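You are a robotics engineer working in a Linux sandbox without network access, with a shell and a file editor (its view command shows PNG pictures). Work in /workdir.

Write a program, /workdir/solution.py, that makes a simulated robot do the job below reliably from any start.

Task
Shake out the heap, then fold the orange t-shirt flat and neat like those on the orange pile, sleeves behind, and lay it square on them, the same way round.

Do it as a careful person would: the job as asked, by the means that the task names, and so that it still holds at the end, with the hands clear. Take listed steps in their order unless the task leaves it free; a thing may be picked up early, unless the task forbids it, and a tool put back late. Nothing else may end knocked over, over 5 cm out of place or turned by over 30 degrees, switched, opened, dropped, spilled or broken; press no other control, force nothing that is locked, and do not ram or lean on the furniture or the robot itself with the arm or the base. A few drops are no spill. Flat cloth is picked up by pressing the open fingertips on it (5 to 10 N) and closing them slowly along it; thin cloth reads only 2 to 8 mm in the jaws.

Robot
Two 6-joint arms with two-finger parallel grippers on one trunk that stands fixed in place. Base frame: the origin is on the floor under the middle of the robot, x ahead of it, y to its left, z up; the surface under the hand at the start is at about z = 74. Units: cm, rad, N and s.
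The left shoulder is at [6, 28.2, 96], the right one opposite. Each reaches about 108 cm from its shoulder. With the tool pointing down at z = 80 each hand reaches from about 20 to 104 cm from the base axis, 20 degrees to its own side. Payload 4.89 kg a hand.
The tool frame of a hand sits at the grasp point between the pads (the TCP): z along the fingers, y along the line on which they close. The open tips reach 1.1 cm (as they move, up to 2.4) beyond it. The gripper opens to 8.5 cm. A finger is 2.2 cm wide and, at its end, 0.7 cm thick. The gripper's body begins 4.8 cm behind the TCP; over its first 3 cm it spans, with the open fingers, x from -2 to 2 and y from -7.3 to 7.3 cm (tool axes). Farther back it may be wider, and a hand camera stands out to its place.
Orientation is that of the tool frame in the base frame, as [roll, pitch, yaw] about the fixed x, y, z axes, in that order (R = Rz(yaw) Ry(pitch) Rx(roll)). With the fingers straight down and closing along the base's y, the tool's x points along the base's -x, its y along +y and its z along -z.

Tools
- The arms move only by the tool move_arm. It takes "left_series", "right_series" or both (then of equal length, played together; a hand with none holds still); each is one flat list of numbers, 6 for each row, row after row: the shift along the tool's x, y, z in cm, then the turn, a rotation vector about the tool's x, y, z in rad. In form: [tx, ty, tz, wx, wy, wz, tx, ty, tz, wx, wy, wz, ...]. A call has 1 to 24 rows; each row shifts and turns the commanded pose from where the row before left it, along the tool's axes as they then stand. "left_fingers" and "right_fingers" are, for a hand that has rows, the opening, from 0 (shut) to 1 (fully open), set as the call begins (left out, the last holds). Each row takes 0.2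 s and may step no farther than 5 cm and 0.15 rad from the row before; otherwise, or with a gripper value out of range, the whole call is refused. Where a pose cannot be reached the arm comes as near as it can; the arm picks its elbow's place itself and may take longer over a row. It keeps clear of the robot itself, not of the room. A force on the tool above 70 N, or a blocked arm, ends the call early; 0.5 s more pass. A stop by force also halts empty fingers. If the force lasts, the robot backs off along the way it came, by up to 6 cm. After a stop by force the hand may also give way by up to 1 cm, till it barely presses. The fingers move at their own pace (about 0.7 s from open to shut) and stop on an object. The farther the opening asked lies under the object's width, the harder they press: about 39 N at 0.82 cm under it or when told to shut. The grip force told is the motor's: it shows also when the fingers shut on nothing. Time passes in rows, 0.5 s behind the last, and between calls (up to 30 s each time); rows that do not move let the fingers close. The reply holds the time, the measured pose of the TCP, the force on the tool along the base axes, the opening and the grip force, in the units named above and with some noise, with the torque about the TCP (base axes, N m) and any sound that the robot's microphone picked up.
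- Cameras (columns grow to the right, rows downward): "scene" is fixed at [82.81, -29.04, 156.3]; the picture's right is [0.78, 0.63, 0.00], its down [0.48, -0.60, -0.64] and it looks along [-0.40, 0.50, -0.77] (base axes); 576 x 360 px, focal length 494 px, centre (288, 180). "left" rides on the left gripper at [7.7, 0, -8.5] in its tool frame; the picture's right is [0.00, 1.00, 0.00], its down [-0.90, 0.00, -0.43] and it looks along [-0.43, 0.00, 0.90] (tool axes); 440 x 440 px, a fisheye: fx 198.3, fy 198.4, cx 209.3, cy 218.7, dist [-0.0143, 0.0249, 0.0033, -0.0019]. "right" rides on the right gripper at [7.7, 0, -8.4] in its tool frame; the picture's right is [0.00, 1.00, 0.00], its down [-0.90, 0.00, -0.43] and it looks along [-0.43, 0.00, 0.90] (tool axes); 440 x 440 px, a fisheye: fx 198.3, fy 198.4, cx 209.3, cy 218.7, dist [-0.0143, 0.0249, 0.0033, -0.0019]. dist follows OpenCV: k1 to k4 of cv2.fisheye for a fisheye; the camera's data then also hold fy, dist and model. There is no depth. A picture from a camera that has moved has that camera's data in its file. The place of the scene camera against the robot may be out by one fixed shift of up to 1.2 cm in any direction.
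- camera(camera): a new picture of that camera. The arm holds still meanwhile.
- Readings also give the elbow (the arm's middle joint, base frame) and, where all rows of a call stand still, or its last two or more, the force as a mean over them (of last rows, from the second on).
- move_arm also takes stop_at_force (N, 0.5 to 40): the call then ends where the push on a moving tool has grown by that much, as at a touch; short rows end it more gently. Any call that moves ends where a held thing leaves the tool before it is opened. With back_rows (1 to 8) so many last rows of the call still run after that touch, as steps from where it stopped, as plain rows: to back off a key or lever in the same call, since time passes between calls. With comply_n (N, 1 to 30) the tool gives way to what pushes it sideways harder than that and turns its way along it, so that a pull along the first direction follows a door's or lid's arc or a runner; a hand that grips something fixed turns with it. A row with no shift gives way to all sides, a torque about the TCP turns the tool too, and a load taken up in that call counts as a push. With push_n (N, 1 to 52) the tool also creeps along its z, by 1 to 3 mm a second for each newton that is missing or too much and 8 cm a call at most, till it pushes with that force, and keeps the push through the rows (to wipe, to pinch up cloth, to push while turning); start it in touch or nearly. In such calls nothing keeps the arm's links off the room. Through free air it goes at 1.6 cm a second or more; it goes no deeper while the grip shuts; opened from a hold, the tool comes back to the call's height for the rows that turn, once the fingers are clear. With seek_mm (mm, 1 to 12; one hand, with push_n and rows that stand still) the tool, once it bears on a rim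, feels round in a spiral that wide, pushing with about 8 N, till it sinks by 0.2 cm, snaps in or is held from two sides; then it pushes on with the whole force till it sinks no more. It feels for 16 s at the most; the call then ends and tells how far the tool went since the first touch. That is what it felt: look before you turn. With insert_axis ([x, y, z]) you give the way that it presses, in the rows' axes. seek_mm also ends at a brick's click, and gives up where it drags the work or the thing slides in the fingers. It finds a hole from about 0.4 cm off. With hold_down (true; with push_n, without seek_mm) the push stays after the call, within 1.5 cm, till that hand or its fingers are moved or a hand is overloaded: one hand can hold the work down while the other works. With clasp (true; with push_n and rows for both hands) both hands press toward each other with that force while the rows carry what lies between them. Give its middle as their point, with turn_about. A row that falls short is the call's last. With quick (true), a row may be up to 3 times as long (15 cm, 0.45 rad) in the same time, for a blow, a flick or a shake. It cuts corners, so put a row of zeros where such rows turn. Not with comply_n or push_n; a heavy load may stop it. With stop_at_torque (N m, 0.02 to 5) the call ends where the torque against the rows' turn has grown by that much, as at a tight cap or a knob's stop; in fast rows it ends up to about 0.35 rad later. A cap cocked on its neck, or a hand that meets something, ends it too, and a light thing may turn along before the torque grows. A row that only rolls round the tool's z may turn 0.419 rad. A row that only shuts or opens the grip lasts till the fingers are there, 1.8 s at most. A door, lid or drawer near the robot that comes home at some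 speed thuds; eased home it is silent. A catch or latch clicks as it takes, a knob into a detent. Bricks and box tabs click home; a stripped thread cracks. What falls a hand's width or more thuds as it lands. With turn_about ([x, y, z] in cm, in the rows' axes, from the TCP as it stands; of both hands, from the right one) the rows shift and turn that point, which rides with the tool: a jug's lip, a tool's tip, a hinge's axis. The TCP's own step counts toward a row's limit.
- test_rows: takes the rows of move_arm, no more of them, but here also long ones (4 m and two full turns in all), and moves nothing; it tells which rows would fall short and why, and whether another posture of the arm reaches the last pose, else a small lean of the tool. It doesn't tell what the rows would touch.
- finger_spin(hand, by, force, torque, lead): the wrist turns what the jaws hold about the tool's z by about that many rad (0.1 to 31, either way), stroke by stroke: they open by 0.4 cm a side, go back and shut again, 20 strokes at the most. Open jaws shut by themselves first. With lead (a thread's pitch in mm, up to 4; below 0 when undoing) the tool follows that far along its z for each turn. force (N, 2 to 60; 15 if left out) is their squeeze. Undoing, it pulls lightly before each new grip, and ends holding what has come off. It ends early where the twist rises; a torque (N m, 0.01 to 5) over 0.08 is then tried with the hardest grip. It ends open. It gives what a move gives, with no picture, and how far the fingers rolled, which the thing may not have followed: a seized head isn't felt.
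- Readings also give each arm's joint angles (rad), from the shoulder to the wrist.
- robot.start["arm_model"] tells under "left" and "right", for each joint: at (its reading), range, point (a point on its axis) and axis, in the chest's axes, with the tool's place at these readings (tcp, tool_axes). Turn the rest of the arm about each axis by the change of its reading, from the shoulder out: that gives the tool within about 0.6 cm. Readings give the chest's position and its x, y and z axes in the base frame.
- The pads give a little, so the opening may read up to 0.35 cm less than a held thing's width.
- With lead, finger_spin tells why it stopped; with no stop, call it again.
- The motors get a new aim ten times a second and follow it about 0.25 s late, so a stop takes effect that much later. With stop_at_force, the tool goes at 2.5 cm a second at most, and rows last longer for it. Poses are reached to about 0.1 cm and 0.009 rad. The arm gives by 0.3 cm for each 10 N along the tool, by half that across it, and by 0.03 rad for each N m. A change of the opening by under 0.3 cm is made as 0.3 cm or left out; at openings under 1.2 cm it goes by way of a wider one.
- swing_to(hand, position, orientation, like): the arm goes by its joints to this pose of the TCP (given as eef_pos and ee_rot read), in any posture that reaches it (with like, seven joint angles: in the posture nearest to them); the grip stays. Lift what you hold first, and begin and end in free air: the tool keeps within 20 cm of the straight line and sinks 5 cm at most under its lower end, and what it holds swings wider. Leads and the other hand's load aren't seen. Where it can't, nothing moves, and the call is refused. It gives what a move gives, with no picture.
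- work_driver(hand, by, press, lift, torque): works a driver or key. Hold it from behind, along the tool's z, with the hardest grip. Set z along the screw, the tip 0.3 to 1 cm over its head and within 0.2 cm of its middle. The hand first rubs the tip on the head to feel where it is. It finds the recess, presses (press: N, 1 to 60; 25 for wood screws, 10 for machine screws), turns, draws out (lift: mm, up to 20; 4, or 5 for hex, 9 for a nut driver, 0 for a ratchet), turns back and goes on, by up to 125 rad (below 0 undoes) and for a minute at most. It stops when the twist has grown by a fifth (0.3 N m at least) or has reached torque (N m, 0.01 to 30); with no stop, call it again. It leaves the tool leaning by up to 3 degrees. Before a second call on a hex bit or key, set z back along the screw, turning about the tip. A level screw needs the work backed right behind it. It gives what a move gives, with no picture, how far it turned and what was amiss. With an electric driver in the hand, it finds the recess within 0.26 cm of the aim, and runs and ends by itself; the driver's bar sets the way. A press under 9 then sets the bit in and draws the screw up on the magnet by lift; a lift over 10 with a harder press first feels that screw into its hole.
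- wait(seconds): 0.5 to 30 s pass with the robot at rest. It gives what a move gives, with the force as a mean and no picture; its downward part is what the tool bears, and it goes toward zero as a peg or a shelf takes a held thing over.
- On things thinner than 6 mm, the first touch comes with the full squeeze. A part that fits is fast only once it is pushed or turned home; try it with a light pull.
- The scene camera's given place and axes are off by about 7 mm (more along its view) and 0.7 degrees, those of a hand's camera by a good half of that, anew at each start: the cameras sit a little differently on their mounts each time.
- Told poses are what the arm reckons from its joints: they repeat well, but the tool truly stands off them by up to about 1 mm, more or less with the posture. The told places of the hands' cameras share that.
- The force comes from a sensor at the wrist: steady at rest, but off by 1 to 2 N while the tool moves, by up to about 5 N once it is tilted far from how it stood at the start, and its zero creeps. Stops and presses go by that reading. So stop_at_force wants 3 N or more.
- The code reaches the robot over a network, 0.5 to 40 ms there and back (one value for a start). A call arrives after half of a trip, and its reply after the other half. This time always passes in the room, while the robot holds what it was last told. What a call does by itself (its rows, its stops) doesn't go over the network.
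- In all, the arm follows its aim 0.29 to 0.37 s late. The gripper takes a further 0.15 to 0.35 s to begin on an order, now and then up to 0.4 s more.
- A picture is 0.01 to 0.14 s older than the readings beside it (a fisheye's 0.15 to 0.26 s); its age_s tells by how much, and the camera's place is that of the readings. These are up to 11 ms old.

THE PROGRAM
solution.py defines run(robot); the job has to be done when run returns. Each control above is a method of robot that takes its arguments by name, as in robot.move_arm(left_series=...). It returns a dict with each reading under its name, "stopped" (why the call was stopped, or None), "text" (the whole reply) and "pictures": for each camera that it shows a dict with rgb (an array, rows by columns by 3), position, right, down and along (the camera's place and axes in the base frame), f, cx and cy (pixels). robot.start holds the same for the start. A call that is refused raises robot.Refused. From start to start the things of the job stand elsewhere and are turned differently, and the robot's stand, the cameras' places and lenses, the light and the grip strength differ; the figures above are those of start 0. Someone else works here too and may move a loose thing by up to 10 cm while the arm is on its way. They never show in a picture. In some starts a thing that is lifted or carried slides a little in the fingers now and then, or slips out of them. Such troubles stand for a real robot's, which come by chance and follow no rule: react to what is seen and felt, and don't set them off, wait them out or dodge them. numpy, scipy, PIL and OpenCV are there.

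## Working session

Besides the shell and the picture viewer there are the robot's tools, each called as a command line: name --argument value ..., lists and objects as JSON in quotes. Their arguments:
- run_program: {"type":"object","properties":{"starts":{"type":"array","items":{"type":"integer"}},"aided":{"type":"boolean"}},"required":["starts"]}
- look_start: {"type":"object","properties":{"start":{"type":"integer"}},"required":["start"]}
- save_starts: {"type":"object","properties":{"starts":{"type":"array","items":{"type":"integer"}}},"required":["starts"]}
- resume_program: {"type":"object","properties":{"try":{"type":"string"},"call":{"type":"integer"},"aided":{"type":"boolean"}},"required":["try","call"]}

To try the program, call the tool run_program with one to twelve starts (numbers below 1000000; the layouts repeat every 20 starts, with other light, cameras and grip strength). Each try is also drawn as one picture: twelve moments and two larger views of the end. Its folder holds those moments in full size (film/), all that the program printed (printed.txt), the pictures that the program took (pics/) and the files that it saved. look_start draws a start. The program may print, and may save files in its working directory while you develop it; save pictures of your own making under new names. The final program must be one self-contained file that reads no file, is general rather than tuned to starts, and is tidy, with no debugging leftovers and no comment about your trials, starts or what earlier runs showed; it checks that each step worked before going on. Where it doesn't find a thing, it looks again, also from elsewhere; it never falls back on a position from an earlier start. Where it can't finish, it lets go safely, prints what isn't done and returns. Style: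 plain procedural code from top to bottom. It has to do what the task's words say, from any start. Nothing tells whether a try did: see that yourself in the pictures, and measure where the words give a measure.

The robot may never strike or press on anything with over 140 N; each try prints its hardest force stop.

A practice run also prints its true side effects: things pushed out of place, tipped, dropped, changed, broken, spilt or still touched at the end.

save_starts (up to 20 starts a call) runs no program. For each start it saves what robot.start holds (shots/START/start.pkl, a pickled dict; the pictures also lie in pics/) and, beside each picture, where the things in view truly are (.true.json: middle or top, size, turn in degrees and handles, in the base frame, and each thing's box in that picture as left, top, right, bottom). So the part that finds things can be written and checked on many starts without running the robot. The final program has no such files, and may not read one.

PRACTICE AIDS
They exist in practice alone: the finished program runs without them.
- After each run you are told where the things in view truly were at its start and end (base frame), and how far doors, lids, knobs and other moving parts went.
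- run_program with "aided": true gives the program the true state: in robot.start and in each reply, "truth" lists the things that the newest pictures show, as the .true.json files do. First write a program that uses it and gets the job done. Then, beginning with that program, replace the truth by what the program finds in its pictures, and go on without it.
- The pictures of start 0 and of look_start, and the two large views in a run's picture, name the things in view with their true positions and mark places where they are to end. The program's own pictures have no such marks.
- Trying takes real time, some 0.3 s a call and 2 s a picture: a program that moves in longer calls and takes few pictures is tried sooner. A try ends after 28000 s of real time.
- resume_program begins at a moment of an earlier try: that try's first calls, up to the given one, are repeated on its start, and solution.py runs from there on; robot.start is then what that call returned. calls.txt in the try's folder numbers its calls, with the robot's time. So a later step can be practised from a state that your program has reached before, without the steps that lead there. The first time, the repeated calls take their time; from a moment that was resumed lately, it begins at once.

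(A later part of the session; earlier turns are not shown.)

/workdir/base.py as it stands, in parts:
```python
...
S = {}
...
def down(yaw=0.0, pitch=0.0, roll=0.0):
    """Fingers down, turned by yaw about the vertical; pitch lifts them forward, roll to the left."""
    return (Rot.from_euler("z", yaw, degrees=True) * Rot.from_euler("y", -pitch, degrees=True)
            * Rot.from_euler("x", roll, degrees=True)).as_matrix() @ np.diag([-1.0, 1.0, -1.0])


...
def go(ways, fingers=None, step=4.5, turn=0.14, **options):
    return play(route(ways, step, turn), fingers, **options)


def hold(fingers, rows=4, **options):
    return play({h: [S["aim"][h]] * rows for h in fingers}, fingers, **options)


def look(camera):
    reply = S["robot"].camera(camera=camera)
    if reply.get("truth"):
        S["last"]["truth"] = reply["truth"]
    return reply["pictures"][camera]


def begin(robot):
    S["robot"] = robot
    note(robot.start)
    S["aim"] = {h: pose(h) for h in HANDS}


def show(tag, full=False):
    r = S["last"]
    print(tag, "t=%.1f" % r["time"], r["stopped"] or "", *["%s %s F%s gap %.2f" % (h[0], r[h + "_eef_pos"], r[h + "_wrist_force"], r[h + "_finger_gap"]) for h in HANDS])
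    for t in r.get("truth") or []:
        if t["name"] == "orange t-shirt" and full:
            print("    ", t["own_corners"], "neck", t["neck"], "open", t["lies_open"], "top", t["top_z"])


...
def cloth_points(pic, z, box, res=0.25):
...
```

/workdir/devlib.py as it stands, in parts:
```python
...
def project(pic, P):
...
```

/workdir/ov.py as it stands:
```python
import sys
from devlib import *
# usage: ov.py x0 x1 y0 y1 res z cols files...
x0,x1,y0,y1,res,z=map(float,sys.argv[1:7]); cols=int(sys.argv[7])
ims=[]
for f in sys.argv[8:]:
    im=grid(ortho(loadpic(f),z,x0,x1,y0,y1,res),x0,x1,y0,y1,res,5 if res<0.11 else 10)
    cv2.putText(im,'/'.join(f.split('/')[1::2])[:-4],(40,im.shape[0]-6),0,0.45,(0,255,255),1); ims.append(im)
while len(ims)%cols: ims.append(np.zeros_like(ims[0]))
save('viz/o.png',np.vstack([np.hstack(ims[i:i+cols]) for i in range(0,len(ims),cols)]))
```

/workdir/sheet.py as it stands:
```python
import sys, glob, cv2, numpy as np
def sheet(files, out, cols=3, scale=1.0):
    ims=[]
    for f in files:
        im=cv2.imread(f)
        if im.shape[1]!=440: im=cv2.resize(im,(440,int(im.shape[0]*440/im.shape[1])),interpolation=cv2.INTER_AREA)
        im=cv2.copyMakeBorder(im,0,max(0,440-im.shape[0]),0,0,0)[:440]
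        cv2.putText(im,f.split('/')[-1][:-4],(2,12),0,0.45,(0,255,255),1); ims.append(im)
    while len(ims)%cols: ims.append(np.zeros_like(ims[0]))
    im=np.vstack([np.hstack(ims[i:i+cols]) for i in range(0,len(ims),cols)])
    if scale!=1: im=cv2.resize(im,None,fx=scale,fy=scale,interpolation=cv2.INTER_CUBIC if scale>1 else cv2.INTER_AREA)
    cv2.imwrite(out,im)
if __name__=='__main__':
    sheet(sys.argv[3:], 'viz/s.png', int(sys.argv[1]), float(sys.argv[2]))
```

resume_program --try "006_start0" --call 44 --aided true

```text
start 0: the program ran to its end; ended at 105 s after 17 calls; force stops 0; side effects: none; picture: runs/007_start0/film.png
truly, at the start (base frame, cm): orange t-shirt middle [54.8, 1.5, 77.6], its own corners (two of the hem, then the upper outer ends) [[48.8, 1.3, 74.4], [54.5, 1.8, 74.3], [58.2, -7.8, 74.3], [50.5, 8.6, 74.3]], the middle of its top edge [63.2, 0.1, 74.4], 19% lying open; clamp board middle [58.5, -33.5, 76.9], turned -90.0 degrees; blue clamp bar middle [74.7, -33.5, 74.7], turned -90.0 degrees; black knob nut middle [63.0, -52.7, 74.8], turned 90.0 degrees; yellow napkin middle [57.4, 45.8, 76.1], its own corners [[53.3, 51.2, 74.0], [49.5, 39.9, 75.0], [55.0, 38.0, 74.1], [69.3, 56.1, 74.1]], 26% lying open; round blue block middle [55.0, -53.5, 74.8], turned 90.0 degrees; black knob nut middle [69.5, -52.7, 74.8], turned 90.0 degrees; shallow wooden tray middle [89.2, -34.4, 76.2], turned -94.0 degrees; folded orange t-shirt middle [85.9, 42.6, 77.1], turned -90.0 degrees
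truly, at the end (base frame, cm): orange t-shirt middle [48.4, 6.3, 75.6], its own corners (two of the hem, then the upper outer ends) [[37.2, 7.0, 74.2], [37.1, 5.8, 74.2], [47.3, 5.8, 76.5], [46.7, 6.6, 75.0]], the middle of its top edge [39.2, 5.3, 74.2], 25% lying open; clamp board middle [58.5, -33.5, 76.9], turned -90.0 degrees; blue clamp bar middle [74.7, -33.5, 74.7], turned -90.0 degrees; round blue block middle [55.0, -53.5, 74.8], turned 90.0 degrees; black knob nut middle [63.0, -52.7, 74.8], turned 90.0 degrees; black knob nut middle [69.5, -52.7, 74.8], turned 90.0 degrees; yellow napkin middle [57.4, 45.8, 76.1], its own corners [[53.3, 51.2, 74.0], [49.5, 39.9, 75.0], [55.0, 38.0, 74.1], [69.3, 56.1, 74.1]], 26% lying open
shut t=77.8  l [46.08, -12.99, 76.78] F[-0.7, -0.3, 4.9] gap 0.22 r [76.39, -7.65, 76.81] F[0.5, 0.5, 6.1] gap 0.22
free t=83.1  l [45.98, 10.16, 83.85] F[-0.3, -1.0, -0.1] gap 2.55 r [76.18, 4.66, 83.8] F[1.1, 1.3, 1.2] gap 2.52
36.25 78.75 -3.0 11.5 6.374999999999999
down t=91.2  l [77.55, 9.55, 76.94] F[-0.1, -0.5, 2.8] gap 4.77 r [77.62, -1.04, 76.93] F[-1.3, 0.0, 4.3] gap 4.74
shut t=93.3  l [77.51, 9.53, 77.13] F[-1.1, -1.1, 8.5] gap 0.44 r [77.59, -1.12, 77.17] F[-0.6, 0.6, 6.2] gap 0.37
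over t=97.2  l [39.91, 11.58, 79.46] F[0.4, -1.7, 0.3] gap 0.41 r [39.93, 1.05, 79.69] F[-0.3, 1.8, -1.1] gap 0.37
     [[40.6, 8.1, 79.5], [40.7, 4.6, 80.0], [47.3, 5.9, 76.4], [46.7, 6.6, 75.0]] neck [39.2, 5.3, 74.2] open 0.24 top 80.4
seen t=104.4  l [49.88, 9.92, 99.54] F[-0.4, -0.2, 0.0] gap 8.51 r [50.07, -24.93, 99.86] F[-0.1, 0.0, -0.2] gap 8.51
     [[37.2, 7.0, 74.2], [37.1, 5.8, 74.2], [47.3, 5.8, 76.5], [46.7, 6.6, 75.0]] neck [39.2, 5.3, 74.2] open 0.25 top 78.6
```

```bash
cd /workdir; cat runs/007_start0/calls.txt | tail -20 | tr '\n' ';'; python3 sheet.py 3 1.1 $(ls runs/007_start0/pics/*.png | tail -5)
```

```text
42 73.5 s move_arm;43 73.6 s camera;44 73.6 s camera;45 76.3 s move_arm;46 77.8 s move_arm;47 80.3 s move_arm;48 81.8 s move_arm;49 83.1 s move_arm;50 87.4 s move_arm;51 87.5 s camera;52 91.2 s move_arm;53 93.3 s move_arm;54 97.2 s move_arm;55 97.2 s camera;56 98.7 s move_arm;57 102.5 s move_arm;58 104.4 s move_arm;59 104.5 s camera;60 104.5 s camera;61 104.5 s camera;
```

View /workdir/viz/s.png

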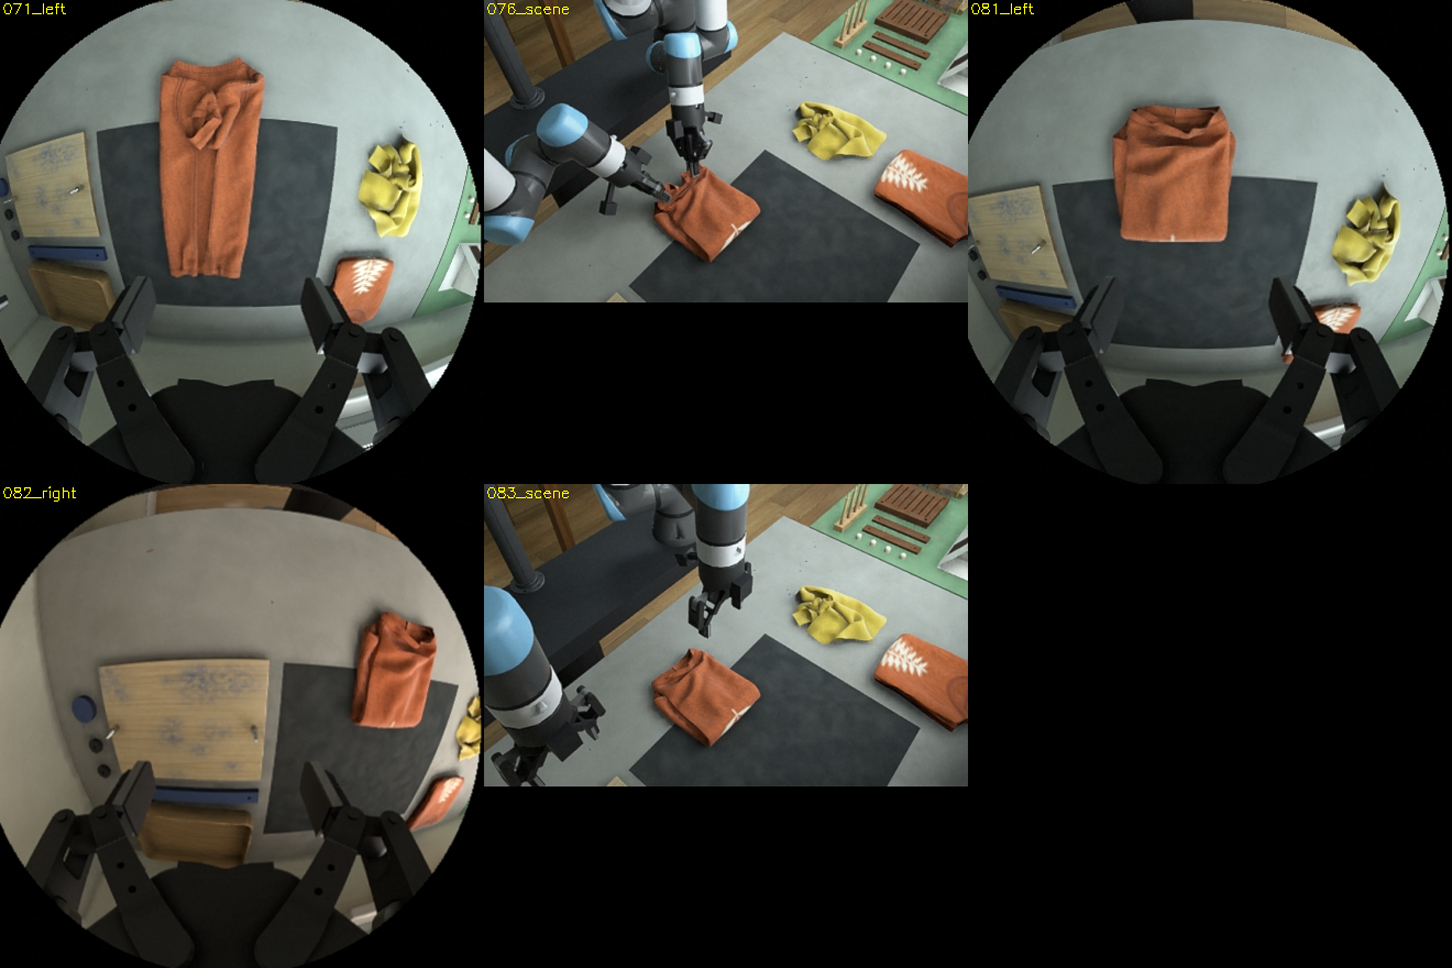

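```bash
cd /workdir; cat >> base.py <<'EOF'


def tip_reach(gap):
    return np.sqrt(5.715 ** 2 - (gap / 2 - 0.55) ** 2) - 3.29


def turned(axis, angle, R):
    return Rot.from_rotvec(np.radians(angle) * np.asarray(axis, float)).as_matrix() @ R
EOF
cat > e7.py <<'EOF'

def run(robot):
    begin(robot)
    P = cloth_points(look("left"), 75.5, (25, 90, -18, 28))
    x1 = np.percentile(P[:, 0], 99.3)
    Q = P[P[:, 0] > x1 - 3]
    ym = np.mean(np.percentile(Q[:, 1], [2, 98]))
    print(x1, ym)
    gap, tilt = 6.5, 48
    def R(p):
        return turned((0, -1, 0), p, down(-90))
    def low(x, z):
        Q = R(-tilt)
        side = Q[:, 1] * -np.sign(Q[2, 1])
        return np.array([x, ym, z]) - tip_reach(gap) * Q[:, 2] - (gap / 2 + 0.7) * side, Q
    go({"left": [low(x1 + 2, 84), low(x1 + 2, 75.5), low(x1 + 2, 74.2)]}, {"left": gap / 8.5})
    show("down")
    go({"left": [low(x1 + 1.5, 74.0)]})
    show("down")
    go({"left": [low(x1 - 3, 74.05)]}, step=1.0)
    show("in", True)
    look("left"); look("scene")
    go({"left": [(S["aim"]["left"][0] + (0, 0, 0.3), None)]}, {"left": 0}, step=0.06)
    show("shut", True)
    look("left"); look("scene")
    p = S["aim"]["left"][0]
    go({"left": [((p[0] - 4, ym, 88), R(-30)), ((p[0] - 10, ym, 96), R(-10)), ((p[0] - 10, ym, 104), R(0)), ((68, ym + 8, 104), R(0))], "right": [((45, -25, 92), down(90, 50))] * 4}, step=3)
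    show("up", True)
    look("right"); look("scene")
    go({"left": [((76, ym + 8, 97), R(25)), ((70, ym + 8, 90), R(40)), ((58, ym + 8, 80), R(48)), ((55, ym + 8, 77.5), R(48))]}, step=2.5)
    show("laid", True)
    look("scene")
    hold({"left": 0.45}, 1)
    go({"left": [((49, ym + 8, 78), None), ((47, ym + 8, 86), None), ((62, ym + 8, 100), down())]})
    look("left"); look("right"); look("scene")
    show("seen", True)
EOF
cat base.py e7.py > solution.py
```

```text
(no output)
```

resume_program --try "007_start0" --call 61 --aided true

```text
start 0: the program ran to its end; ended at 132 s after 20 calls; force stops 0; side effects: none; picture: runs/008_start0/film.png
truly, at the start (base frame, cm): orange t-shirt middle [54.8, 1.5, 77.6], its own corners (two of the hem, then the upper outer ends) [[48.8, 1.3, 74.4], [54.5, 1.8, 74.3], [58.2, -7.8, 74.3], [50.5, 8.6, 74.3]], the middle of its top edge [63.2, 0.1, 74.4], 19% lying open; clamp board middle [58.5, -33.5, 76.9], turned -90.0 degrees; blue clamp bar middle [74.7, -33.5, 74.7], turned -90.0 degrees; black knob nut middle [63.0, -52.7, 74.8], turned 90.0 degrees; yellow napkin middle [57.4, 45.8, 76.1], its own corners [[53.3, 51.2, 74.0], [49.5, 39.9, 75.0], [55.0, 38.0, 74.1], [69.3, 56.1, 74.1]], 26% lying open; round blue block middle [55.0, -53.5, 74.8], turned 90.0 degrees; black knob nut middle [69.5, -52.7, 74.8], turned 90.0 degrees; shallow wooden tray middle [89.2, -34.4, 76.2], turned -94.0 degrees; folded orange t-shirt middle [85.9, 42.6, 77.1], turned -90.0 degrees
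truly, at the end (base frame, cm): orange t-shirt middle [60.5, 14.2, 75.9], its own corners (two of the hem, then the upper outer ends) [[70.0, 16.2, 74.9], [70.3, 13.7, 75.5], [60.5, 14.0, 75.2], [62.6, 15.0, 77.0]], the middle of its top edge [70.7, 13.9, 75.9], 23% lying open; clamp board middle [58.5, -33.5, 76.9], turned -90.0 degrees; round blue block middle [55.0, -53.5, 74.8], turned 90.0 degrees; blue clamp bar middle [74.7, -33.5, 74.7], turned -90.0 degrees; black knob nut middle [63.0, -52.7, 74.8], turned 90.0 degrees; yellow napkin middle [57.4, 45.8, 76.1], its own corners [[53.3, 51.2, 74.0], [49.5, 39.9, 75.0], [55.0, 38.0, 74.1], [69.3, 56.1, 74.1]], 26% lying open; black knob nut middle [69.5, -52.7, 74.8], turned 90.0 degrees; folded orange t-shirt middle [85.9, 42.6, 77.1], turned -90.0 degrees
57.36774999999989 5.592500000000001
down t=108.5  l [57.92, 5.53, 78.3] F[-0.6, 0.4, 2.2] gap 6.51 r [50.04, -24.91, 99.85] F[-0.5, 0.0, -0.1] gap 8.51
down t=109.4  l [57.49, 5.53, 78.26] F[2.2, 0.6, 5.9] gap 6.55 r [50.04, -24.92, 99.85] F[-0.2, 0.3, 0.3] gap 8.51
in t=111.1  l [52.97, 5.58, 78.21] F[1.8, 0.4, 5.7] gap 6.55 r [50.03, -24.92, 99.85] F[-0.3, 0.2, 0.3] gap 8.51
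     [[37.0, 7.0, 74.2], [36.9, 5.8, 74.2], [47.0, 5.9, 76.5], [46.4, 6.6, 75.0]] neck [39.0, 5.3, 74.2] open 0.24 top 79.1
shut t=114.9  l [52.95, 5.56, 78.45] F[-0.2, 0.6, 1.4] gap 0.89 r [50.04, -24.92, 99.85] F[-0.5, 0.1, 0.4] gap 8.51
     [[36.8, 7.1, 74.4], [37.0, 6.1, 74.2], [47.3, 5.8, 76.3], [46.2, 6.6, 74.9]] neck [38.8, 5.4, 74.2] open 0.22 top 79.8
up t=122.1  l [68.05, 13.59, 103.88] F[-0.3, -0.7, -0.5] gap 0.85 r [45.02, -24.95, 92.06] F[-0.7, 0.2, 1.1] gap 8.51
     [[64.9, 15.1, 86.8], [66.0, 14.0, 87.0], [67.2, 14.0, 97.5], [68.6, 14.8, 95.2]] neck [69.3, 13.1, 87.5] open 0.11 top 105.7
laid t=126.5  l [54.94, 13.54, 77.58] F[1.4, -1.5, 1.0] gap 0.81 r [45.01, -24.95, 92.06] F[-1.1, 0.1, 1.1] gap 8.51
     [[69.9, 16.2, 75.2], [70.1, 13.8, 75.6], [60.5, 14.0, 75.0], [62.4, 15.0, 76.8]] neck [70.4, 13.9, 76.0] open 0.2 top 80.5
seen t=132.1  l [62.04, 13.53, 99.97] F[-0.1, 0.1, 0.0] gap 3.81 r [45.03, -24.95, 92.06] F[-0.9, 0.5, 1.2] gap 8.51
     [[70.0, 16.2, 74.9], [70.3, 13.7, 75.5], [60.5, 14.0, 75.2], [62.6, 15.0, 77.0]] neck [70.7, 13.9, 75.9] open 0.23 top 79.3
```

```bash
cd /workdir; cat runs/008_start0/calls.txt | tail -20 | tr '\n' ';'; python3 sheet.py 3 1.1 $(ls runs/008_start0/pics/*.png | tail -10 | grep -v -e "xx" | sed -n '1,2p;4,10p')
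```

```text
62 104.5 s camera;63 108.5 s move_arm;64 109.4 s move_arm;65 111.1 s move_arm;66 111.1 s camera;67 111.2 s camera;68 114.9 s move_arm;69 114.9 s camera;70 114.9 s camera;71 120.4 s move_arm;72 122.1 s move_arm;73 122.2 s camera;74 122.2 s camera;75 126.5 s move_arm;76 126.5 s camera;77 128.0 s move_arm;78 132.1 s move_arm;79 132.1 s camera;80 132.2 s camera;81 132.2 s camera;
```

View /workdir/viz/s.png

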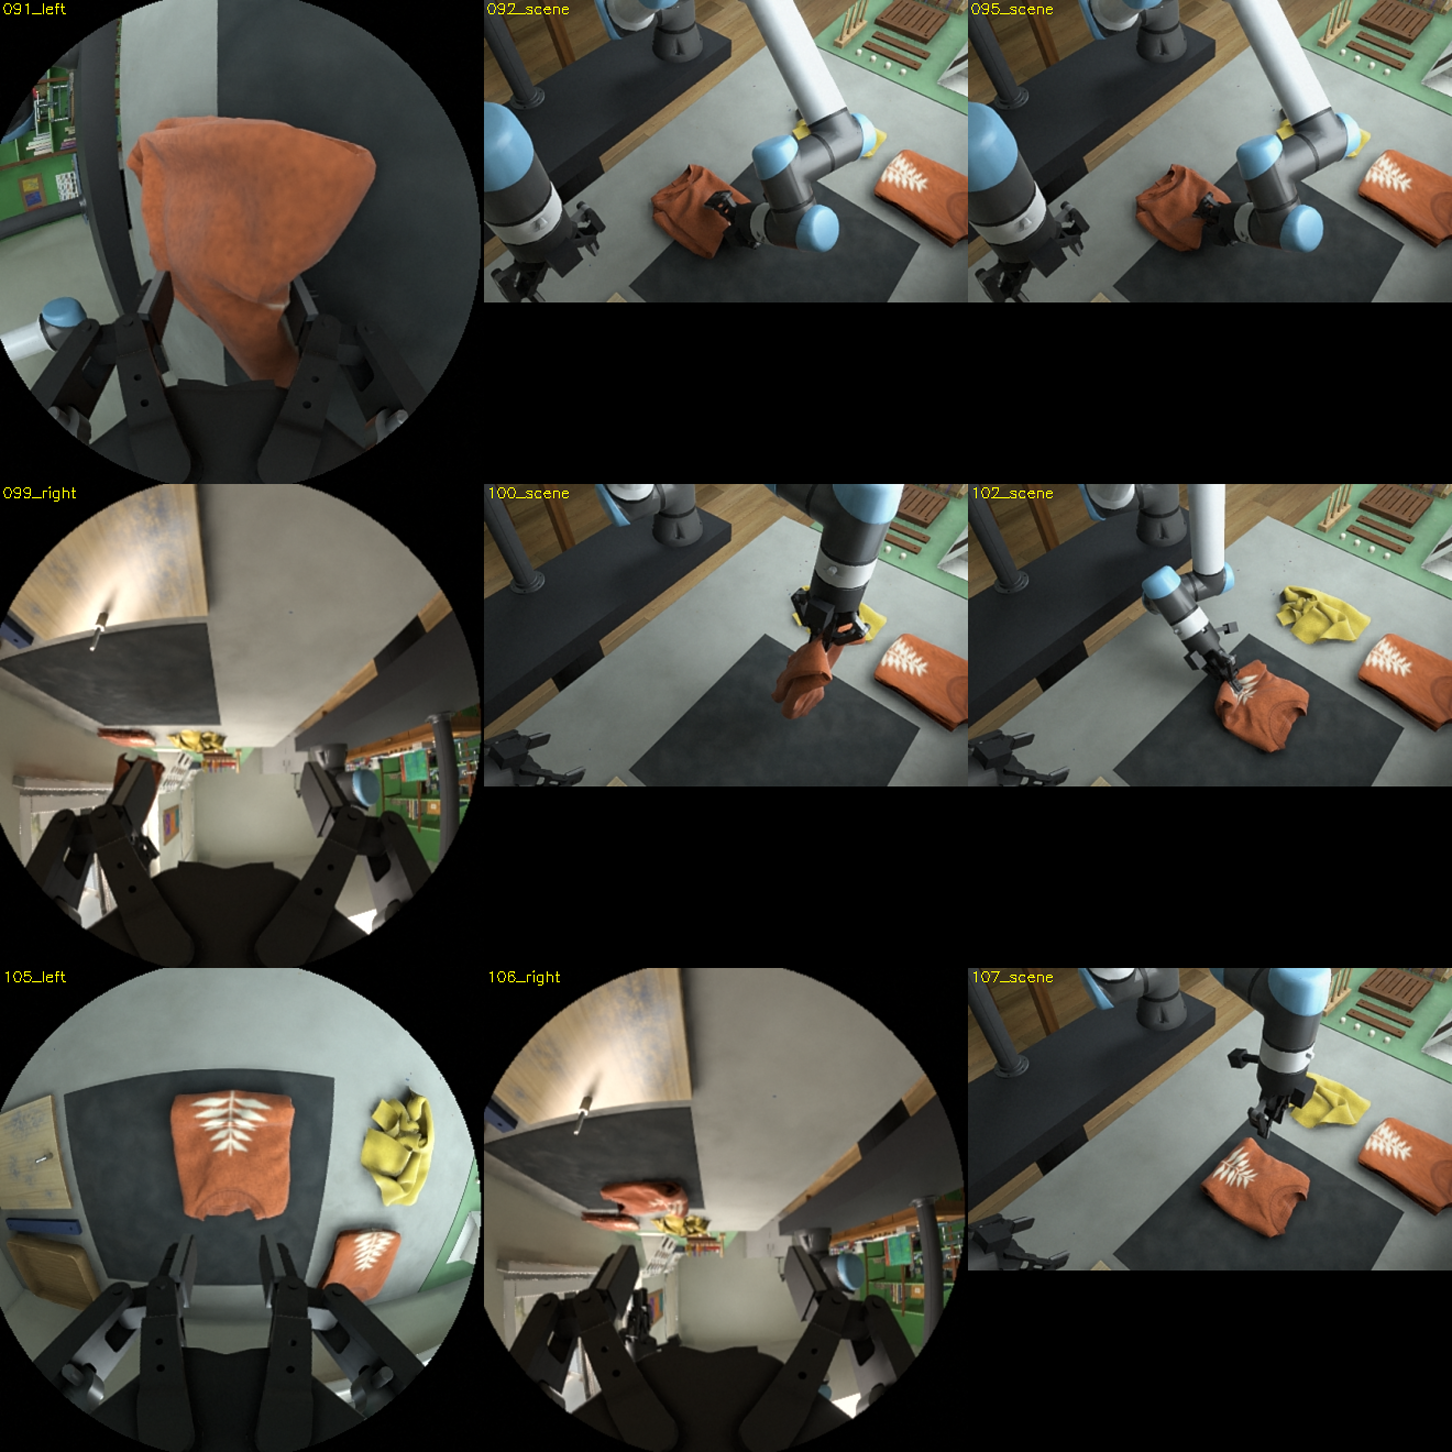

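```bash
cd /workdir; python3 ov.py 42 80 -5 32 0.07 77 2 runs/008_start0/pics/105_left.png; cp viz/o.png viz/o1.png; python3 ov.py 32 70 -24 30 0.07 75 1 runs/004_start0/pics/020_left.png; python3 -c "
import cv2,numpy as np
a=cv2.imread('viz/o1.png');b=cv2.imread('viz/o.png');a=a[:,:a.shape[1]//2]
cv2.imwrite('viz/o.png',np.hstack([a,b]))"
```

```text
(no output)
```

View /workdir/viz/o.png

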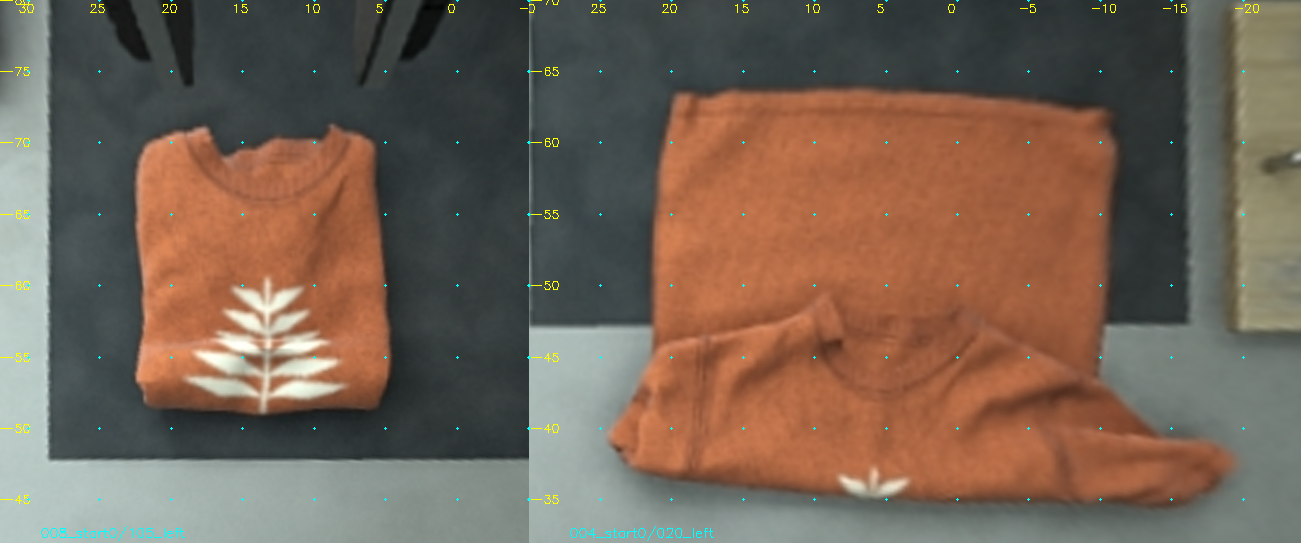

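save_starts --starts '[20,21,22,23,24,25,26,27,28,29,30,31,32,33,34,35,36,37,38,39]'

```text
shots/20: start.pkl, pics/000_scene.true.json, pics/000_right.true.json, pics/000_left.true.json
shots/21: start.pkl, pics/000_scene.true.json, pics/000_right.true.json, pics/000_left.true.json
shots/22: start.pkl, pics/000_scene.true.json, pics/000_right.true.json, pics/000_left.true.json
shots/23: start.pkl, pics/000_scene.true.json, pics/000_right.true.json, pics/000_left.true.json
shots/24: start.pkl, pics/000_scene.true.json, pics/000_right.true.json, pics/000_left.true.json
shots/25: start.pkl, pics/000_scene.true.json, pics/000_right.true.json, pics/000_left.true.json
shots/26: start.pkl, pics/000_scene.true.json, pics/000_right.true.json, pics/000_left.true.json
shots/27: start.pkl, pics/000_scene.true.json, pics/000_right.true.json, pics/000_left.true.json
shots/28: start.pkl, pics/000_scene.true.json, pics/000_right.true.json, pics/000_left.true.json
shots/29: start.pkl, pics/000_scene.true.json, pics/000_right.true.json, pics/000_left.true.json
shots/30: start.pkl, pics/000_scene.true.json, pics/000_right.true.json, pics/000_left.true.json
shots/31: start.pkl, pics/000_scene.true.json, pics/000_right.true.json, pics/000_left.true.json
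shots/32: start.pkl, pics/000_scene.true.json, pics/000_right.true.json, pics/000_left.true.json
shots/33: start.pkl, pics/000_scene.true.json, pics/000_right.true.json, pics/000_left.true.json
shots/34: start.pkl, pics/000_scene.true.json, pics/000_right.true.json, pics/000_left.true.json
shots/35: start.pkl, pics/000_scene.true.json, pics/000_right.true.json, pics/000_left.true.json
shots/36: start.pkl, pics/000_scene.true.json, pics/000_right.true.json, pics/000_left.true.json
shots/37: start.pkl, pics/000_scene.true.json, pics/000_right.true.json, pics/000_left.true.json
shots/38: start.pkl, pics/000_scene.true.json, pics/000_right.true.json, pics/000_left.true.json
shots/39: start.pkl, pics/000_scene.true.json, pics/000_right.true.json, pics/000_left.true.json
```

save_starts --starts '[40,41,42,43,44,45,46,47,48,49,50,51,52,53,54,55,56,57,58,59]'

```text
shots/40: start.pkl, pics/000_scene.true.json, pics/000_right.true.json, pics/000_left.true.json
shots/41: start.pkl, pics/000_scene.true.json, pics/000_right.true.json, pics/000_left.true.json
shots/42: start.pkl, pics/000_scene.true.json, pics/000_right.true.json, pics/000_left.true.json
shots/43: start.pkl, pics/000_scene.true.json, pics/000_right.true.json, pics/000_left.true.json
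shots/44: start.pkl, pics/000_scene.true.json, pics/000_right.true.json, pics/000_left.true.json
shots/45: start.pkl, pics/000_scene.true.json, pics/000_right.true.json, pics/000_left.true.json
shots/46: start.pkl, pics/000_scene.true.json, pics/000_right.true.json, pics/000_left.true.json
shots/47: start.pkl, pics/000_scene.true.json, pics/000_right.true.json, pics/000_left.true.json
shots/48: start.pkl, pics/000_scene.true.json, pics/000_right.true.json, pics/000_left.true.json
shots/49: start.pkl, pics/000_scene.true.json, pics/000_right.true.json, pics/000_left.true.json
shots/50: start.pkl, pics/000_scene.true.json, pics/000_right.true.json, pics/000_left.true.json
shots/51: start.pkl, pics/000_scene.true.json, pics/000_right.true.json, pics/000_left.true.json
shots/52: start.pkl, pics/000_scene.true.json, pics/000_right.true.json, pics/000_left.true.json
shots/53: start.pkl, pics/000_scene.true.json, pics/000_right.true.json, pics/000_left.true.json
shots/54: start.pkl, pics/000_scene.true.json, pics/000_right.true.json, pics/000_left.true.json
shots/55: start.pkl, pics/000_scene.true.json, pics/000_right.true.json, pics/000_left.true.json
shots/56: start.pkl, pics/000_scene.true.json, pics/000_right.true.json, pics/000_left.true.json
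shots/57: start.pkl, pics/000_scene.true.json, pics/000_right.true.json, pics/000_left.true.json
shots/58: start.pkl, pics/000_scene.true.json, pics/000_right.true.json, pics/000_left.true.json
shots/59: start.pkl, pics/000_scene.true.json, pics/000_right.true.json, pics/000_left.true.json
```

```bash
cd /workdir; cat > col.py <<'EOF'
from devlib import *
import glob
rows=[]
def samp(pic,c,z,hx,hy):
    X,Y=np.meshgrid(np.linspace(-hx,hx,15)+c[0],np.linspace(-hy,hy,15)+c[1])
    uv=project(pic,np.stack([X,Y,X*0+z],-1)).astype(np.float32)
    if uv.min()<5 or uv.max()>435: return None
    v=cv2.remap(cv2.GaussianBlur(pic['rgb'],(0,0),0.8),uv[...,0],uv[...,1],cv2.INTER_LINEAR).reshape(-1,3).astype(float)+1
    return v
def uv(v): return np.log(v[:,0]/v[:,1]),np.log(v[:,1]/v[:,2])
for i in range(60):
    s=pickle.load(open(f'shots/{i}/start.pkl','rb'))
    T={}
    for f in glob.glob(f'shots/{i}/pics/*.true.json'):
        for t in json.load(open(f))['things']: T[t['name']]=t['centre']
    o=np.array(T['clamp board'][:2])-(58.5,-33.5)
    line=f'{i:2d} o={o[0]:3.0f},{o[1]:3.0f} '
    for cam in ('right','left'):
        p=s['pictures'][cam]
        line+='| '
        for name,c,z,hx,hy in (('tab',o+(40,-5 if cam=='right' else 20),74,3,12),('mat',o+(72,5),74,4,12),('shirt',T['orange t-shirt'],79,4,4))+((('brd',o+(58.5,-33.5),75.5,8,9),('tray',o+(84,-34),76,3,8)) if cam=='right' else (('nap',o+(57.4,45.8),77,4,3),)):
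            v=samp(p,c,z,hx,hy)
            if v is None: line+=name+' --- '; continue
            u,w=uv(v)
            q={'shirt':25,'brd':90,'tray':90}.get(name,50)
            line+=f'{name} {np.median(v[:,0]):3.0f} {np.percentile(u,q):5.2f} {np.median(w):5.2f} '
    print(line)
EOF
python3 col.py | cut -c1-215 | sed 's/0\././g'
```

```text
 0 o=  0,  0 | tab 148  .04  .10 mat  64  .00  .06 shirt  95  .65  .58 brd 150  .17  .31 tray  92  .28  .50 | tab 156 -.08  .03 mat  50 -.14 -.02 shirt 173  .17  .32 nap 182  .05  .69 
 1 o=  5,-10 | tab  75 -.03  .07 mat  26 -.05  .04 shirt  47  .61  .73 brd  71  .07  .30 tray  57  .19  .49 | tab 142  .01  .07 mat  32 -.06  .05 shirt 118  .18  .29 nap 221  .11  .59 
 2 o=  0,  0 | tab 103 -.04  .06 mat  38 -.08  .02 shirt  65  .59  .58 brd  85  .07  .29 tray  76  .17  .44 | tab 163 -.11 -.01 mat  39 -.15 -.02 shirt 132  .10  .21 nap 192  .02  .54 
 3 o=  5,  5 | tab 102 -.02  .03 mat  36 -.05  .00 shirt  86  .47  .44 brd  82  .10  .26 tray  61  .20  .41 | tab 173 -.09 -.01 mat  42 -.12  .00 shirt 134  .51  .39 nap 173  .05  .57 
 4 o=  5, -5 | tab 120  .04  .12 mat  51  .00  .09 shirt  67  .38  .59 brd  69  .13  .36 tray  55  .27  .60 | tab 198  .02  .10 mat  39  .00  .11 shirt 147  .63  .53 nap 237  .09  .62 
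 5 o=  0,-10 | tab  69 -.06  .05 mat  22 -.10  .05 shirt  60  .31  .51 brd  68  .04  .27 tray  49  .17  .47 | tab 191  .02  .10 mat  24 -.11  .06 shirt 141  .59  .47 nap 233  .09  .67 
 6 o=  0, -5 | tab 165 -.02  .10 mat  72 -.05  .07 shirt 156  .62  .62 brd 191  .13  .34 tray 133  .22  .52 | tab 147 -.03  .06 mat  28 -.08  .07 shirt 109  .18  .36 nap 223  .09  .67 
 7 o=  5,  0 | tab 126 -.08  .03 mat  38 -.14  .00 shirt 105  .21  .39 brd  97  .03  .25 tray  69  .12  .41 | tab 159 -.06  .00 mat  32 -.10 -.02 shirt 137  .54  .38 nap 174  .07  .61 
 8 o=  0,  5 | tab 159  .00  .07 mat  68 -.03  .01 shirt 100  .58  .49 brd 140  .14  .26 tray  66  .23  .45 | tab 189  .00  .05 mat  50 -.03  .00 shirt 193  .24  .34 nap 211  .12  .73 
 9 o= 10,  0 | tab  99  .03  .09 mat  38  .02  .08 shirt  73  .64  .63 brd  82  .12  .33 tray  66  .23  .51 | tab 172  .02  .09 mat  41  .00  .10 shirt 154  .19  .30 nap 208  .17  .74 
10 o=  0,  0 | tab 131  .00  .12 mat  57 -.03  .08 shirt  96  .44  .52 brd 132  .14  .33 tray  86  .25  .52 | tab 195  .04  .12 mat  56  .02  .10 shirt 197  .62  .51 nap 192  .18  .82 
11 o=  5, -5 | tab 126 -.06  .01 mat  52 -.10 -.04 shirt  77  .21  .33 brd  87  .09  .24 tray  44  .18  .42 | tab 167 -.06 -.02 mat  44 -.09 -.05 shirt 159  .52  .37 nap 206  .04  .47 
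12 o=  5,  5 | tab 109 -.05  .01 mat  44 -.08 -.04 shirt  63  .58  .52 brd  98  .10  .22 tray  53  .22  .48 | tab 117 -.07 -.02 mat  34 -.11 -.06 shirt 124  .15  .19 nap 127  .07  .64 
13 o=  0,  0 | tab 109 -.04  .06 mat  31 -.08  .03 shirt  82  .21  .38 brd  84  .08  .29 tray  57  .19  .52 | tab 173 -.03  .05 mat  31 -.06  .06 shirt 162  .55  .43 nap 188  .10  .66 
14 o=  5,-10 | tab 118 -.10 -.03 mat  47 -.14 -.08 shirt  64  .53  .46 brd  98  .06  .19 tray  59  .16  .38 | tab 202 -.04  .00 mat  63 -.07 -.03 shirt 209  .17  .28 nap 229  .07  .60 
15 o=  0,  5 | tab 141 -.02  .09 mat  59 -.05  .05 shirt 145  .39  .44 brd 107  .13  .33 tray  66  .23  .51 | tab 181 -.05  .04 mat  54 -.08  .02 shirt 188  .52  .43 nap 228  .05  .57 
16 o=  5,  5 | tab  94 -.06  .02 mat  36 -.10 -.02 shirt  68  .52  .54 brd  79  .02  .27 tray  65  .13  .43 | tab 210 -.01 -.01 mat  45 -.06 -.03 shirt 180  .15  .17 nap 217  .11  .54 
17 o=  0,  0 | tab 132  .00  .05 mat  57 -.02  .04 shirt 130  .39  .41 brd 147  .18  .31 tray  43  .25  .49 | tab 177 -.02  .03 mat  56 -.02  .05 shirt 166  .57  .42 nap 210  .08  .59 
18 o=  0,  5 | tab 137 -.05  .04 mat  53 -.08  .02 shirt  81  .28  .43 brd 105  .09  .26 tray  55  .19  .48 | tab 186 -.07  .03 mat  57 -.09  .03 shirt 217  .45  .39 nap 217  .05  .60 
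19 o=  0,  0 | tab 174 -.03  .07 mat  36 -.08  .04 shirt  70  .52  .50 brd  61  .02  .30 tray  47  .13  .44 | tab 187  .02  .08 mat  33  .00  .08 shirt 168  .23  .29 nap 153  .12  .65 
20 o=  0,  0 | tab 155  .03  .09 mat  58  .00  .05 shirt  82  .65  .58 brd 110  .18  .32 tray  54  .28  .53 | tab 185  .02  .08 mat  49  .02  .07 shirt 172  .23  .28 nap 205  .13  .62 
21 o=  5,-10 | tab 158  .05  .10 mat  37  .00  .07 shirt  56  .63  .66 brd  60  .12  .35 tray  45  .23  .56 | tab 201  .00  .08 mat  29 -.03  .05 shirt 167  .25  .37 nap 179  .09  .62 
22 o=  0,  0 | tab 120 -.07 -.01 mat  48 -.12 -.06 shirt  82  .54  .44 brd 122  .06  .19 tray  85  .16  .35 | tab 183 -.03  .02 mat  58 -.08 -.03 shirt 192  .22  .32 nap 183  .10  .68 
23 o=  5,  5 | tab  66 -.06  .04 mat  27 -.11  .00 shirt  56  .32  .49 brd  63  .03  .28 tray  51  .15  .47 | tab 183  .01  .04 mat  43 -.04  .04 shirt 127  .58  .46 nap 240  .07  .51 
24 o=  5, -5 | tab  89 -.09  .03 mat  29 -.15  .00 shirt  57  .14  .44 brd  86  .03  .27 tray  67  .15  .44 | tab 118 -.03  .03 mat  22 -.15  .00 shirt  94  .55  .45 nap 183  .12  .69 
25 o=  0,-10 | tab 129  .00  .05 mat  43 -.04  .00 shirt  74  .26  .37 brd  68  .13  .29 tray  47  .27  .59 | tab 204 -.01  .06 mat  39 -.02  .05 shirt 173  .59  .46 nap 194  .11  .67 
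26 o=  0, -5 | tab  89  .00  .07 mat  33 -.05  .04 shirt  58  .62  .62 brd  61  .10  .34 tray  43  .22  .43 | tab 171 -.08 -.02 mat  20 -.13 -.02 shirt 107  .19  .33 nap 198  .03  .54 
27 o=  5,  0 | tab  72 -.01  .04 mat  28 -.07 -.03 shirt  49  .25  .45 brd  67  .08  .28 tray  56  .21  .48 | tab 165  .01  .02 mat  25 -.05  .00 shirt 109  .60  .44 nap 236  .08  .52 
28 o=  0,  5 | tab 144 -.01  .09 mat  52 -.04  .06 shirt  82  .58  .55 brd  82  .10  .30 tray  45  .20  .47 | tab 217 -.01  .04 mat  68 -.01  .04 shirt 246  .24  .37 nap 252  .06  .65 
29 o= 10,  0 | tab 127 -.06  .03 mat  52 -.11 -.02 shirt  71  .58  .55 brd 120  .08  .24 tray  73  .19  .43 | tab 147 -.03  .05 mat  45 -.07  .02 shirt 136  .24  .37 nap 145  .10  .63 
30 o=  0,  0 | tab 121 -.04  .08 mat  42 -.07  .04 shirt 125  .27  .44 brd 103  .10  .30 tray  69  .20  .47 | tab 171  .00  .08 mat  42  .00  .06 shirt 166  .59  .49 nap 179  .14  .72 
31 o=  5, -5 | tab 116 -.01  .09 mat  40 -.05  .07 shirt  74  .26  .49 brd 100  .11  .32 tray  78  .20  .48 | tab 166  .00  .05 mat  33 -.03  .05 shirt 143  .59  .47 nap 179  .14  .74 
32 o=  5,  5 | tab  91 -.05  .06 mat  32 -.09  .03 shirt  76  .55  .54 brd  86  .05  .28 tray  64  .15  .43 | tab 154 -.02  .04 mat  31 -.09  .03 shirt 137  .18  .29 nap 194  .12  .66 
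33 o=  0,  0 | tab 131 -.07  .03 mat  59 -.12 -.02 shirt 101  .28  .39 brd 135  .06  .24 tray  79  .17  .41 | tab 158 -.04  .03 mat  53 -.08  .00 shirt 177  .55  .40 nap 193  .10  .68 
34 o=  5,-10 | tab 138 -.07  .03 mat  53 -.10  .00 shirt  78  .54  .50 brd 116  .08  .26 tray  72  .18  .44 | tab 205 -.07  .01 mat  59 -.10 -.02 shirt 194  .16  .27 nap 230  .04  .51 
35 o=  0,  5 | tab 135  .01  .09 mat  48 -.02  .06 shirt  96  .36  .46 brd  65  .15  .37 tray  40  .30  .73 | tab 195 -.01  .02 mat  34 -.03  .00 shirt 170  .58  .42 nap 214  .08  .58 
36 o=  5,  5 | tab 144  .00  .07 mat  52 -.04  .04 shirt  68  .61  .57 brd  50  .12  .35 tray  35  .24  .60 | tab 222 -.01  .04 mat  74 -.02  .04 shirt 225  .14  .24 nap 254  .01  .47 
37 o=  0,  0 | tab 116 -.03  .05 mat  52 -.08  .00 shirt  93  .34  .43 brd 123  .10  .26 tray  72  .22  .45 | tab 137 -.05  .02 mat  44 -.10 -.02 shirt 160  .52  .39 nap 164  .08  .66 
38 o=  0,  5 | tab 155  .05  .11 mat  43  .02  .08 shirt  69  .40  .53 brd  69  .12  .34 tray  48  .24  .60 | tab 185  .04  .10 mat  27  .05  .10 shirt 183  .67  .52 nap 239  .13  .73 
39 o=  0,  0 | tab 114  .02  .12 mat  43  .00  .10 shirt  92  .62  .58 brd  70  .15  .37 tray  40  .27  .67 | tab 223  .01  .07 mat  49  .00  .07 shirt 170  .24  .35 nap 205  .14  .64 
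40 o=  0,  0 | tab 106  .01  .05 mat  36 -.03  .00 shirt 108  .58  .44 brd  90  .11  .26 tray  65  .23  .45 | tab 180  .01  .03 mat  36 -.02  .02 shirt 145  .24  .34 nap 206  .13  .62 
41 o=  5,-10 | tab 113  .05  .09 mat  38  .03  .09 shirt  73  .65  .64 brd  82  .15  .34 tray  58  .26  .57 | tab 210  .00  .06 mat  31 -.03  .05 shirt 131  .20  .26 nap 210  .08  .55 
42 o=  0,  0 | tab 110 -.05  .03 mat  38 -.10 -.02 shirt  67  .58  .51 brd  86  .06  .24 tray  70  .15  .41 | tab 169 -.05  .00 mat  40 -.08 -.02 shirt 140  .16  .20 nap 187  .08  .56 
43 o=  5,  5 | tab 103 -.03  .08 mat  40 -.08  .04 shirt  87  .42  .46 brd  72  .06  .34 tray  56  .16  .53 | tab 172 -.02  .02 mat  35 -.04  .04 shirt 123  .61  .47 nap 217  .08  .51 
44 o=  5, -5 | tab  92  .00  .09 mat  29 -.03  .06 shirt  83  .43  .54 brd  80  .11  .34 tray  61  .22  .50 | tab 166  .01  .06 mat  31 -.03  .06 shirt 193  .59  .51 nap 185  .12  .61 
45 o=  0,-10 | tab 152  .01  .07 mat  63 -.03  .02 shirt 135  .28  .41 brd 152  .13  .28 tray  79  .27  .48 | tab 218  .02  .10 mat  69 -.02  .07 shirt 230  .54  .49 nap 240  .07  .58 
46 o=  0, -5 | tab 113  .01  .07 mat  40  .00  .05 shirt 102  .61  .51 brd  91  .13  .31 tray  59  .24  .47 | tab 218  .04  .08 mat  36  .02  .06 shirt 159  .25  .31 nap 194  .14  .69 
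47 o=  5,  0 | tab 117  .00  .04 mat  40 -.04  .00 shirt  82  .23  .36 brd  87  .10  .26 tray  63  .20  .46 | tab 184 -.06 -.01 mat  37 -.07  .00 shirt 123  .56  .42 nap 196  .05  .52 
48 o=  0,  5 | tab 118  .03  .07 mat  42 -.02  .03 shirt  70  .63  .59 brd 108  .12  .27 tray  81  .24  .49 | tab 168  .04  .07 mat  30 -.03  .03 shirt 136  .26  .29 nap 237  .16  .73 
49 o= 10,  0 | tab 122 -.04  .01 mat  35 -.07 -.04 shirt  58  .60  .54 brd  65  .10  .25 tray  36  .25  .62 | tab 200 -.06  .01 mat  36 -.08 -.02 shirt 159  .19  .28 nap 208  .05  .55 
50 o=  0,  0 | tab 117 -.05  .05 mat  51 -.10  .00 shirt  87  .22  .41 brd 123  .09  .25 tray  76  .21  .45 | tab 159 -.02  .04 mat  53 -.06  .00 shirt 175  .55  .42 nap 173  .11  .71 
51 o=  5, -5 | tab 108 -.03  .03 mat  47 -.06 -.02 shirt  70  .51  .46 brd 110  .10  .23 tray  66  .22  .44 | tab 147 -.03  .05 mat  49 -.08  .00 shirt 161  .55  .43 nap 168  .10  .65 
52 o=  5,  5 | tab 126  .03  .12 mat  43  .00  .08 shirt  63  .61  .69 brd  84  .10  .33 tray  67  .22  .54 | tab 211 -.03  .05 mat  49 -.05  .05 shirt 155  .19  .30 nap 213  .06  .56 
53 o=  0,  0 | tab 129  .04  .09 mat  45  .03  .07 shirt 112  .26  .41 brd  92  .13  .31 tray  66  .27  .55 | tab 210  .00  .03 mat  23 -.04  .04 shirt 192  .59  .46 nap 216  .08  .61 
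54 o=  5,-10 | tab 139  .01  .06 mat  51 -.02  .02 shirt  72  .62  .59 brd 107  .14  .29 tray  73  .24  .49 | tab 199 -.06  .01 mat  49 -.09 -.02 shirt 172  .17  .22 nap 210  .05  .54 
55 o=  0,  5 | tab  88 -.07  .02 mat  29 -.13 -.03 shirt  59  .28  .45 brd  72  .03  .24 tray  57  .13  .42 | tab 172 -.05 -.01 mat  37 -.10 -.03 shirt 144  .53  .38 nap 201  .07  .55 
56 o=  5,  5 | tab 177  .03  .09 mat  70  .02  .07 shirt 120  .61  .52 brd 118  .18  .34 tray  70  .28  .53 | tab 206 -.04  .02 mat  53 -.06  .02 shirt 182  .19  .29 nap 231  .04  .47 
57 o=  0,  0 | tab  82 -.08  .07 mat  37 -.12  .00 shirt  91  .25  .44 brd  77  .01  .28 tray  58  .15  .48 | tab 152 -.03  .04 mat  31 -.09  .04 shirt 100  .57  .48 nap 205  .07  .60 
58 o=  0,  5 | tab 109  .02  .12 mat  33  .00  .11 shirt  70  .39  .60 brd  83  .16  .36 tray  46  .29  .64 | tab 163 -.03  .09 mat  32 -.03  .11 shirt 146  .61  .50 nap 198  .10  .73 
59 o=  0,  0 | tab  86 -.05  .09 mat  32 -.11  .07 shirt  93  .56  .58 brd  99  .13  .35 tray  60  .18  .43 | tab 161 -.02  .01 mat  30 -.07  .06 shirt 136  .20  .29 nap 199  .11  .64 
```

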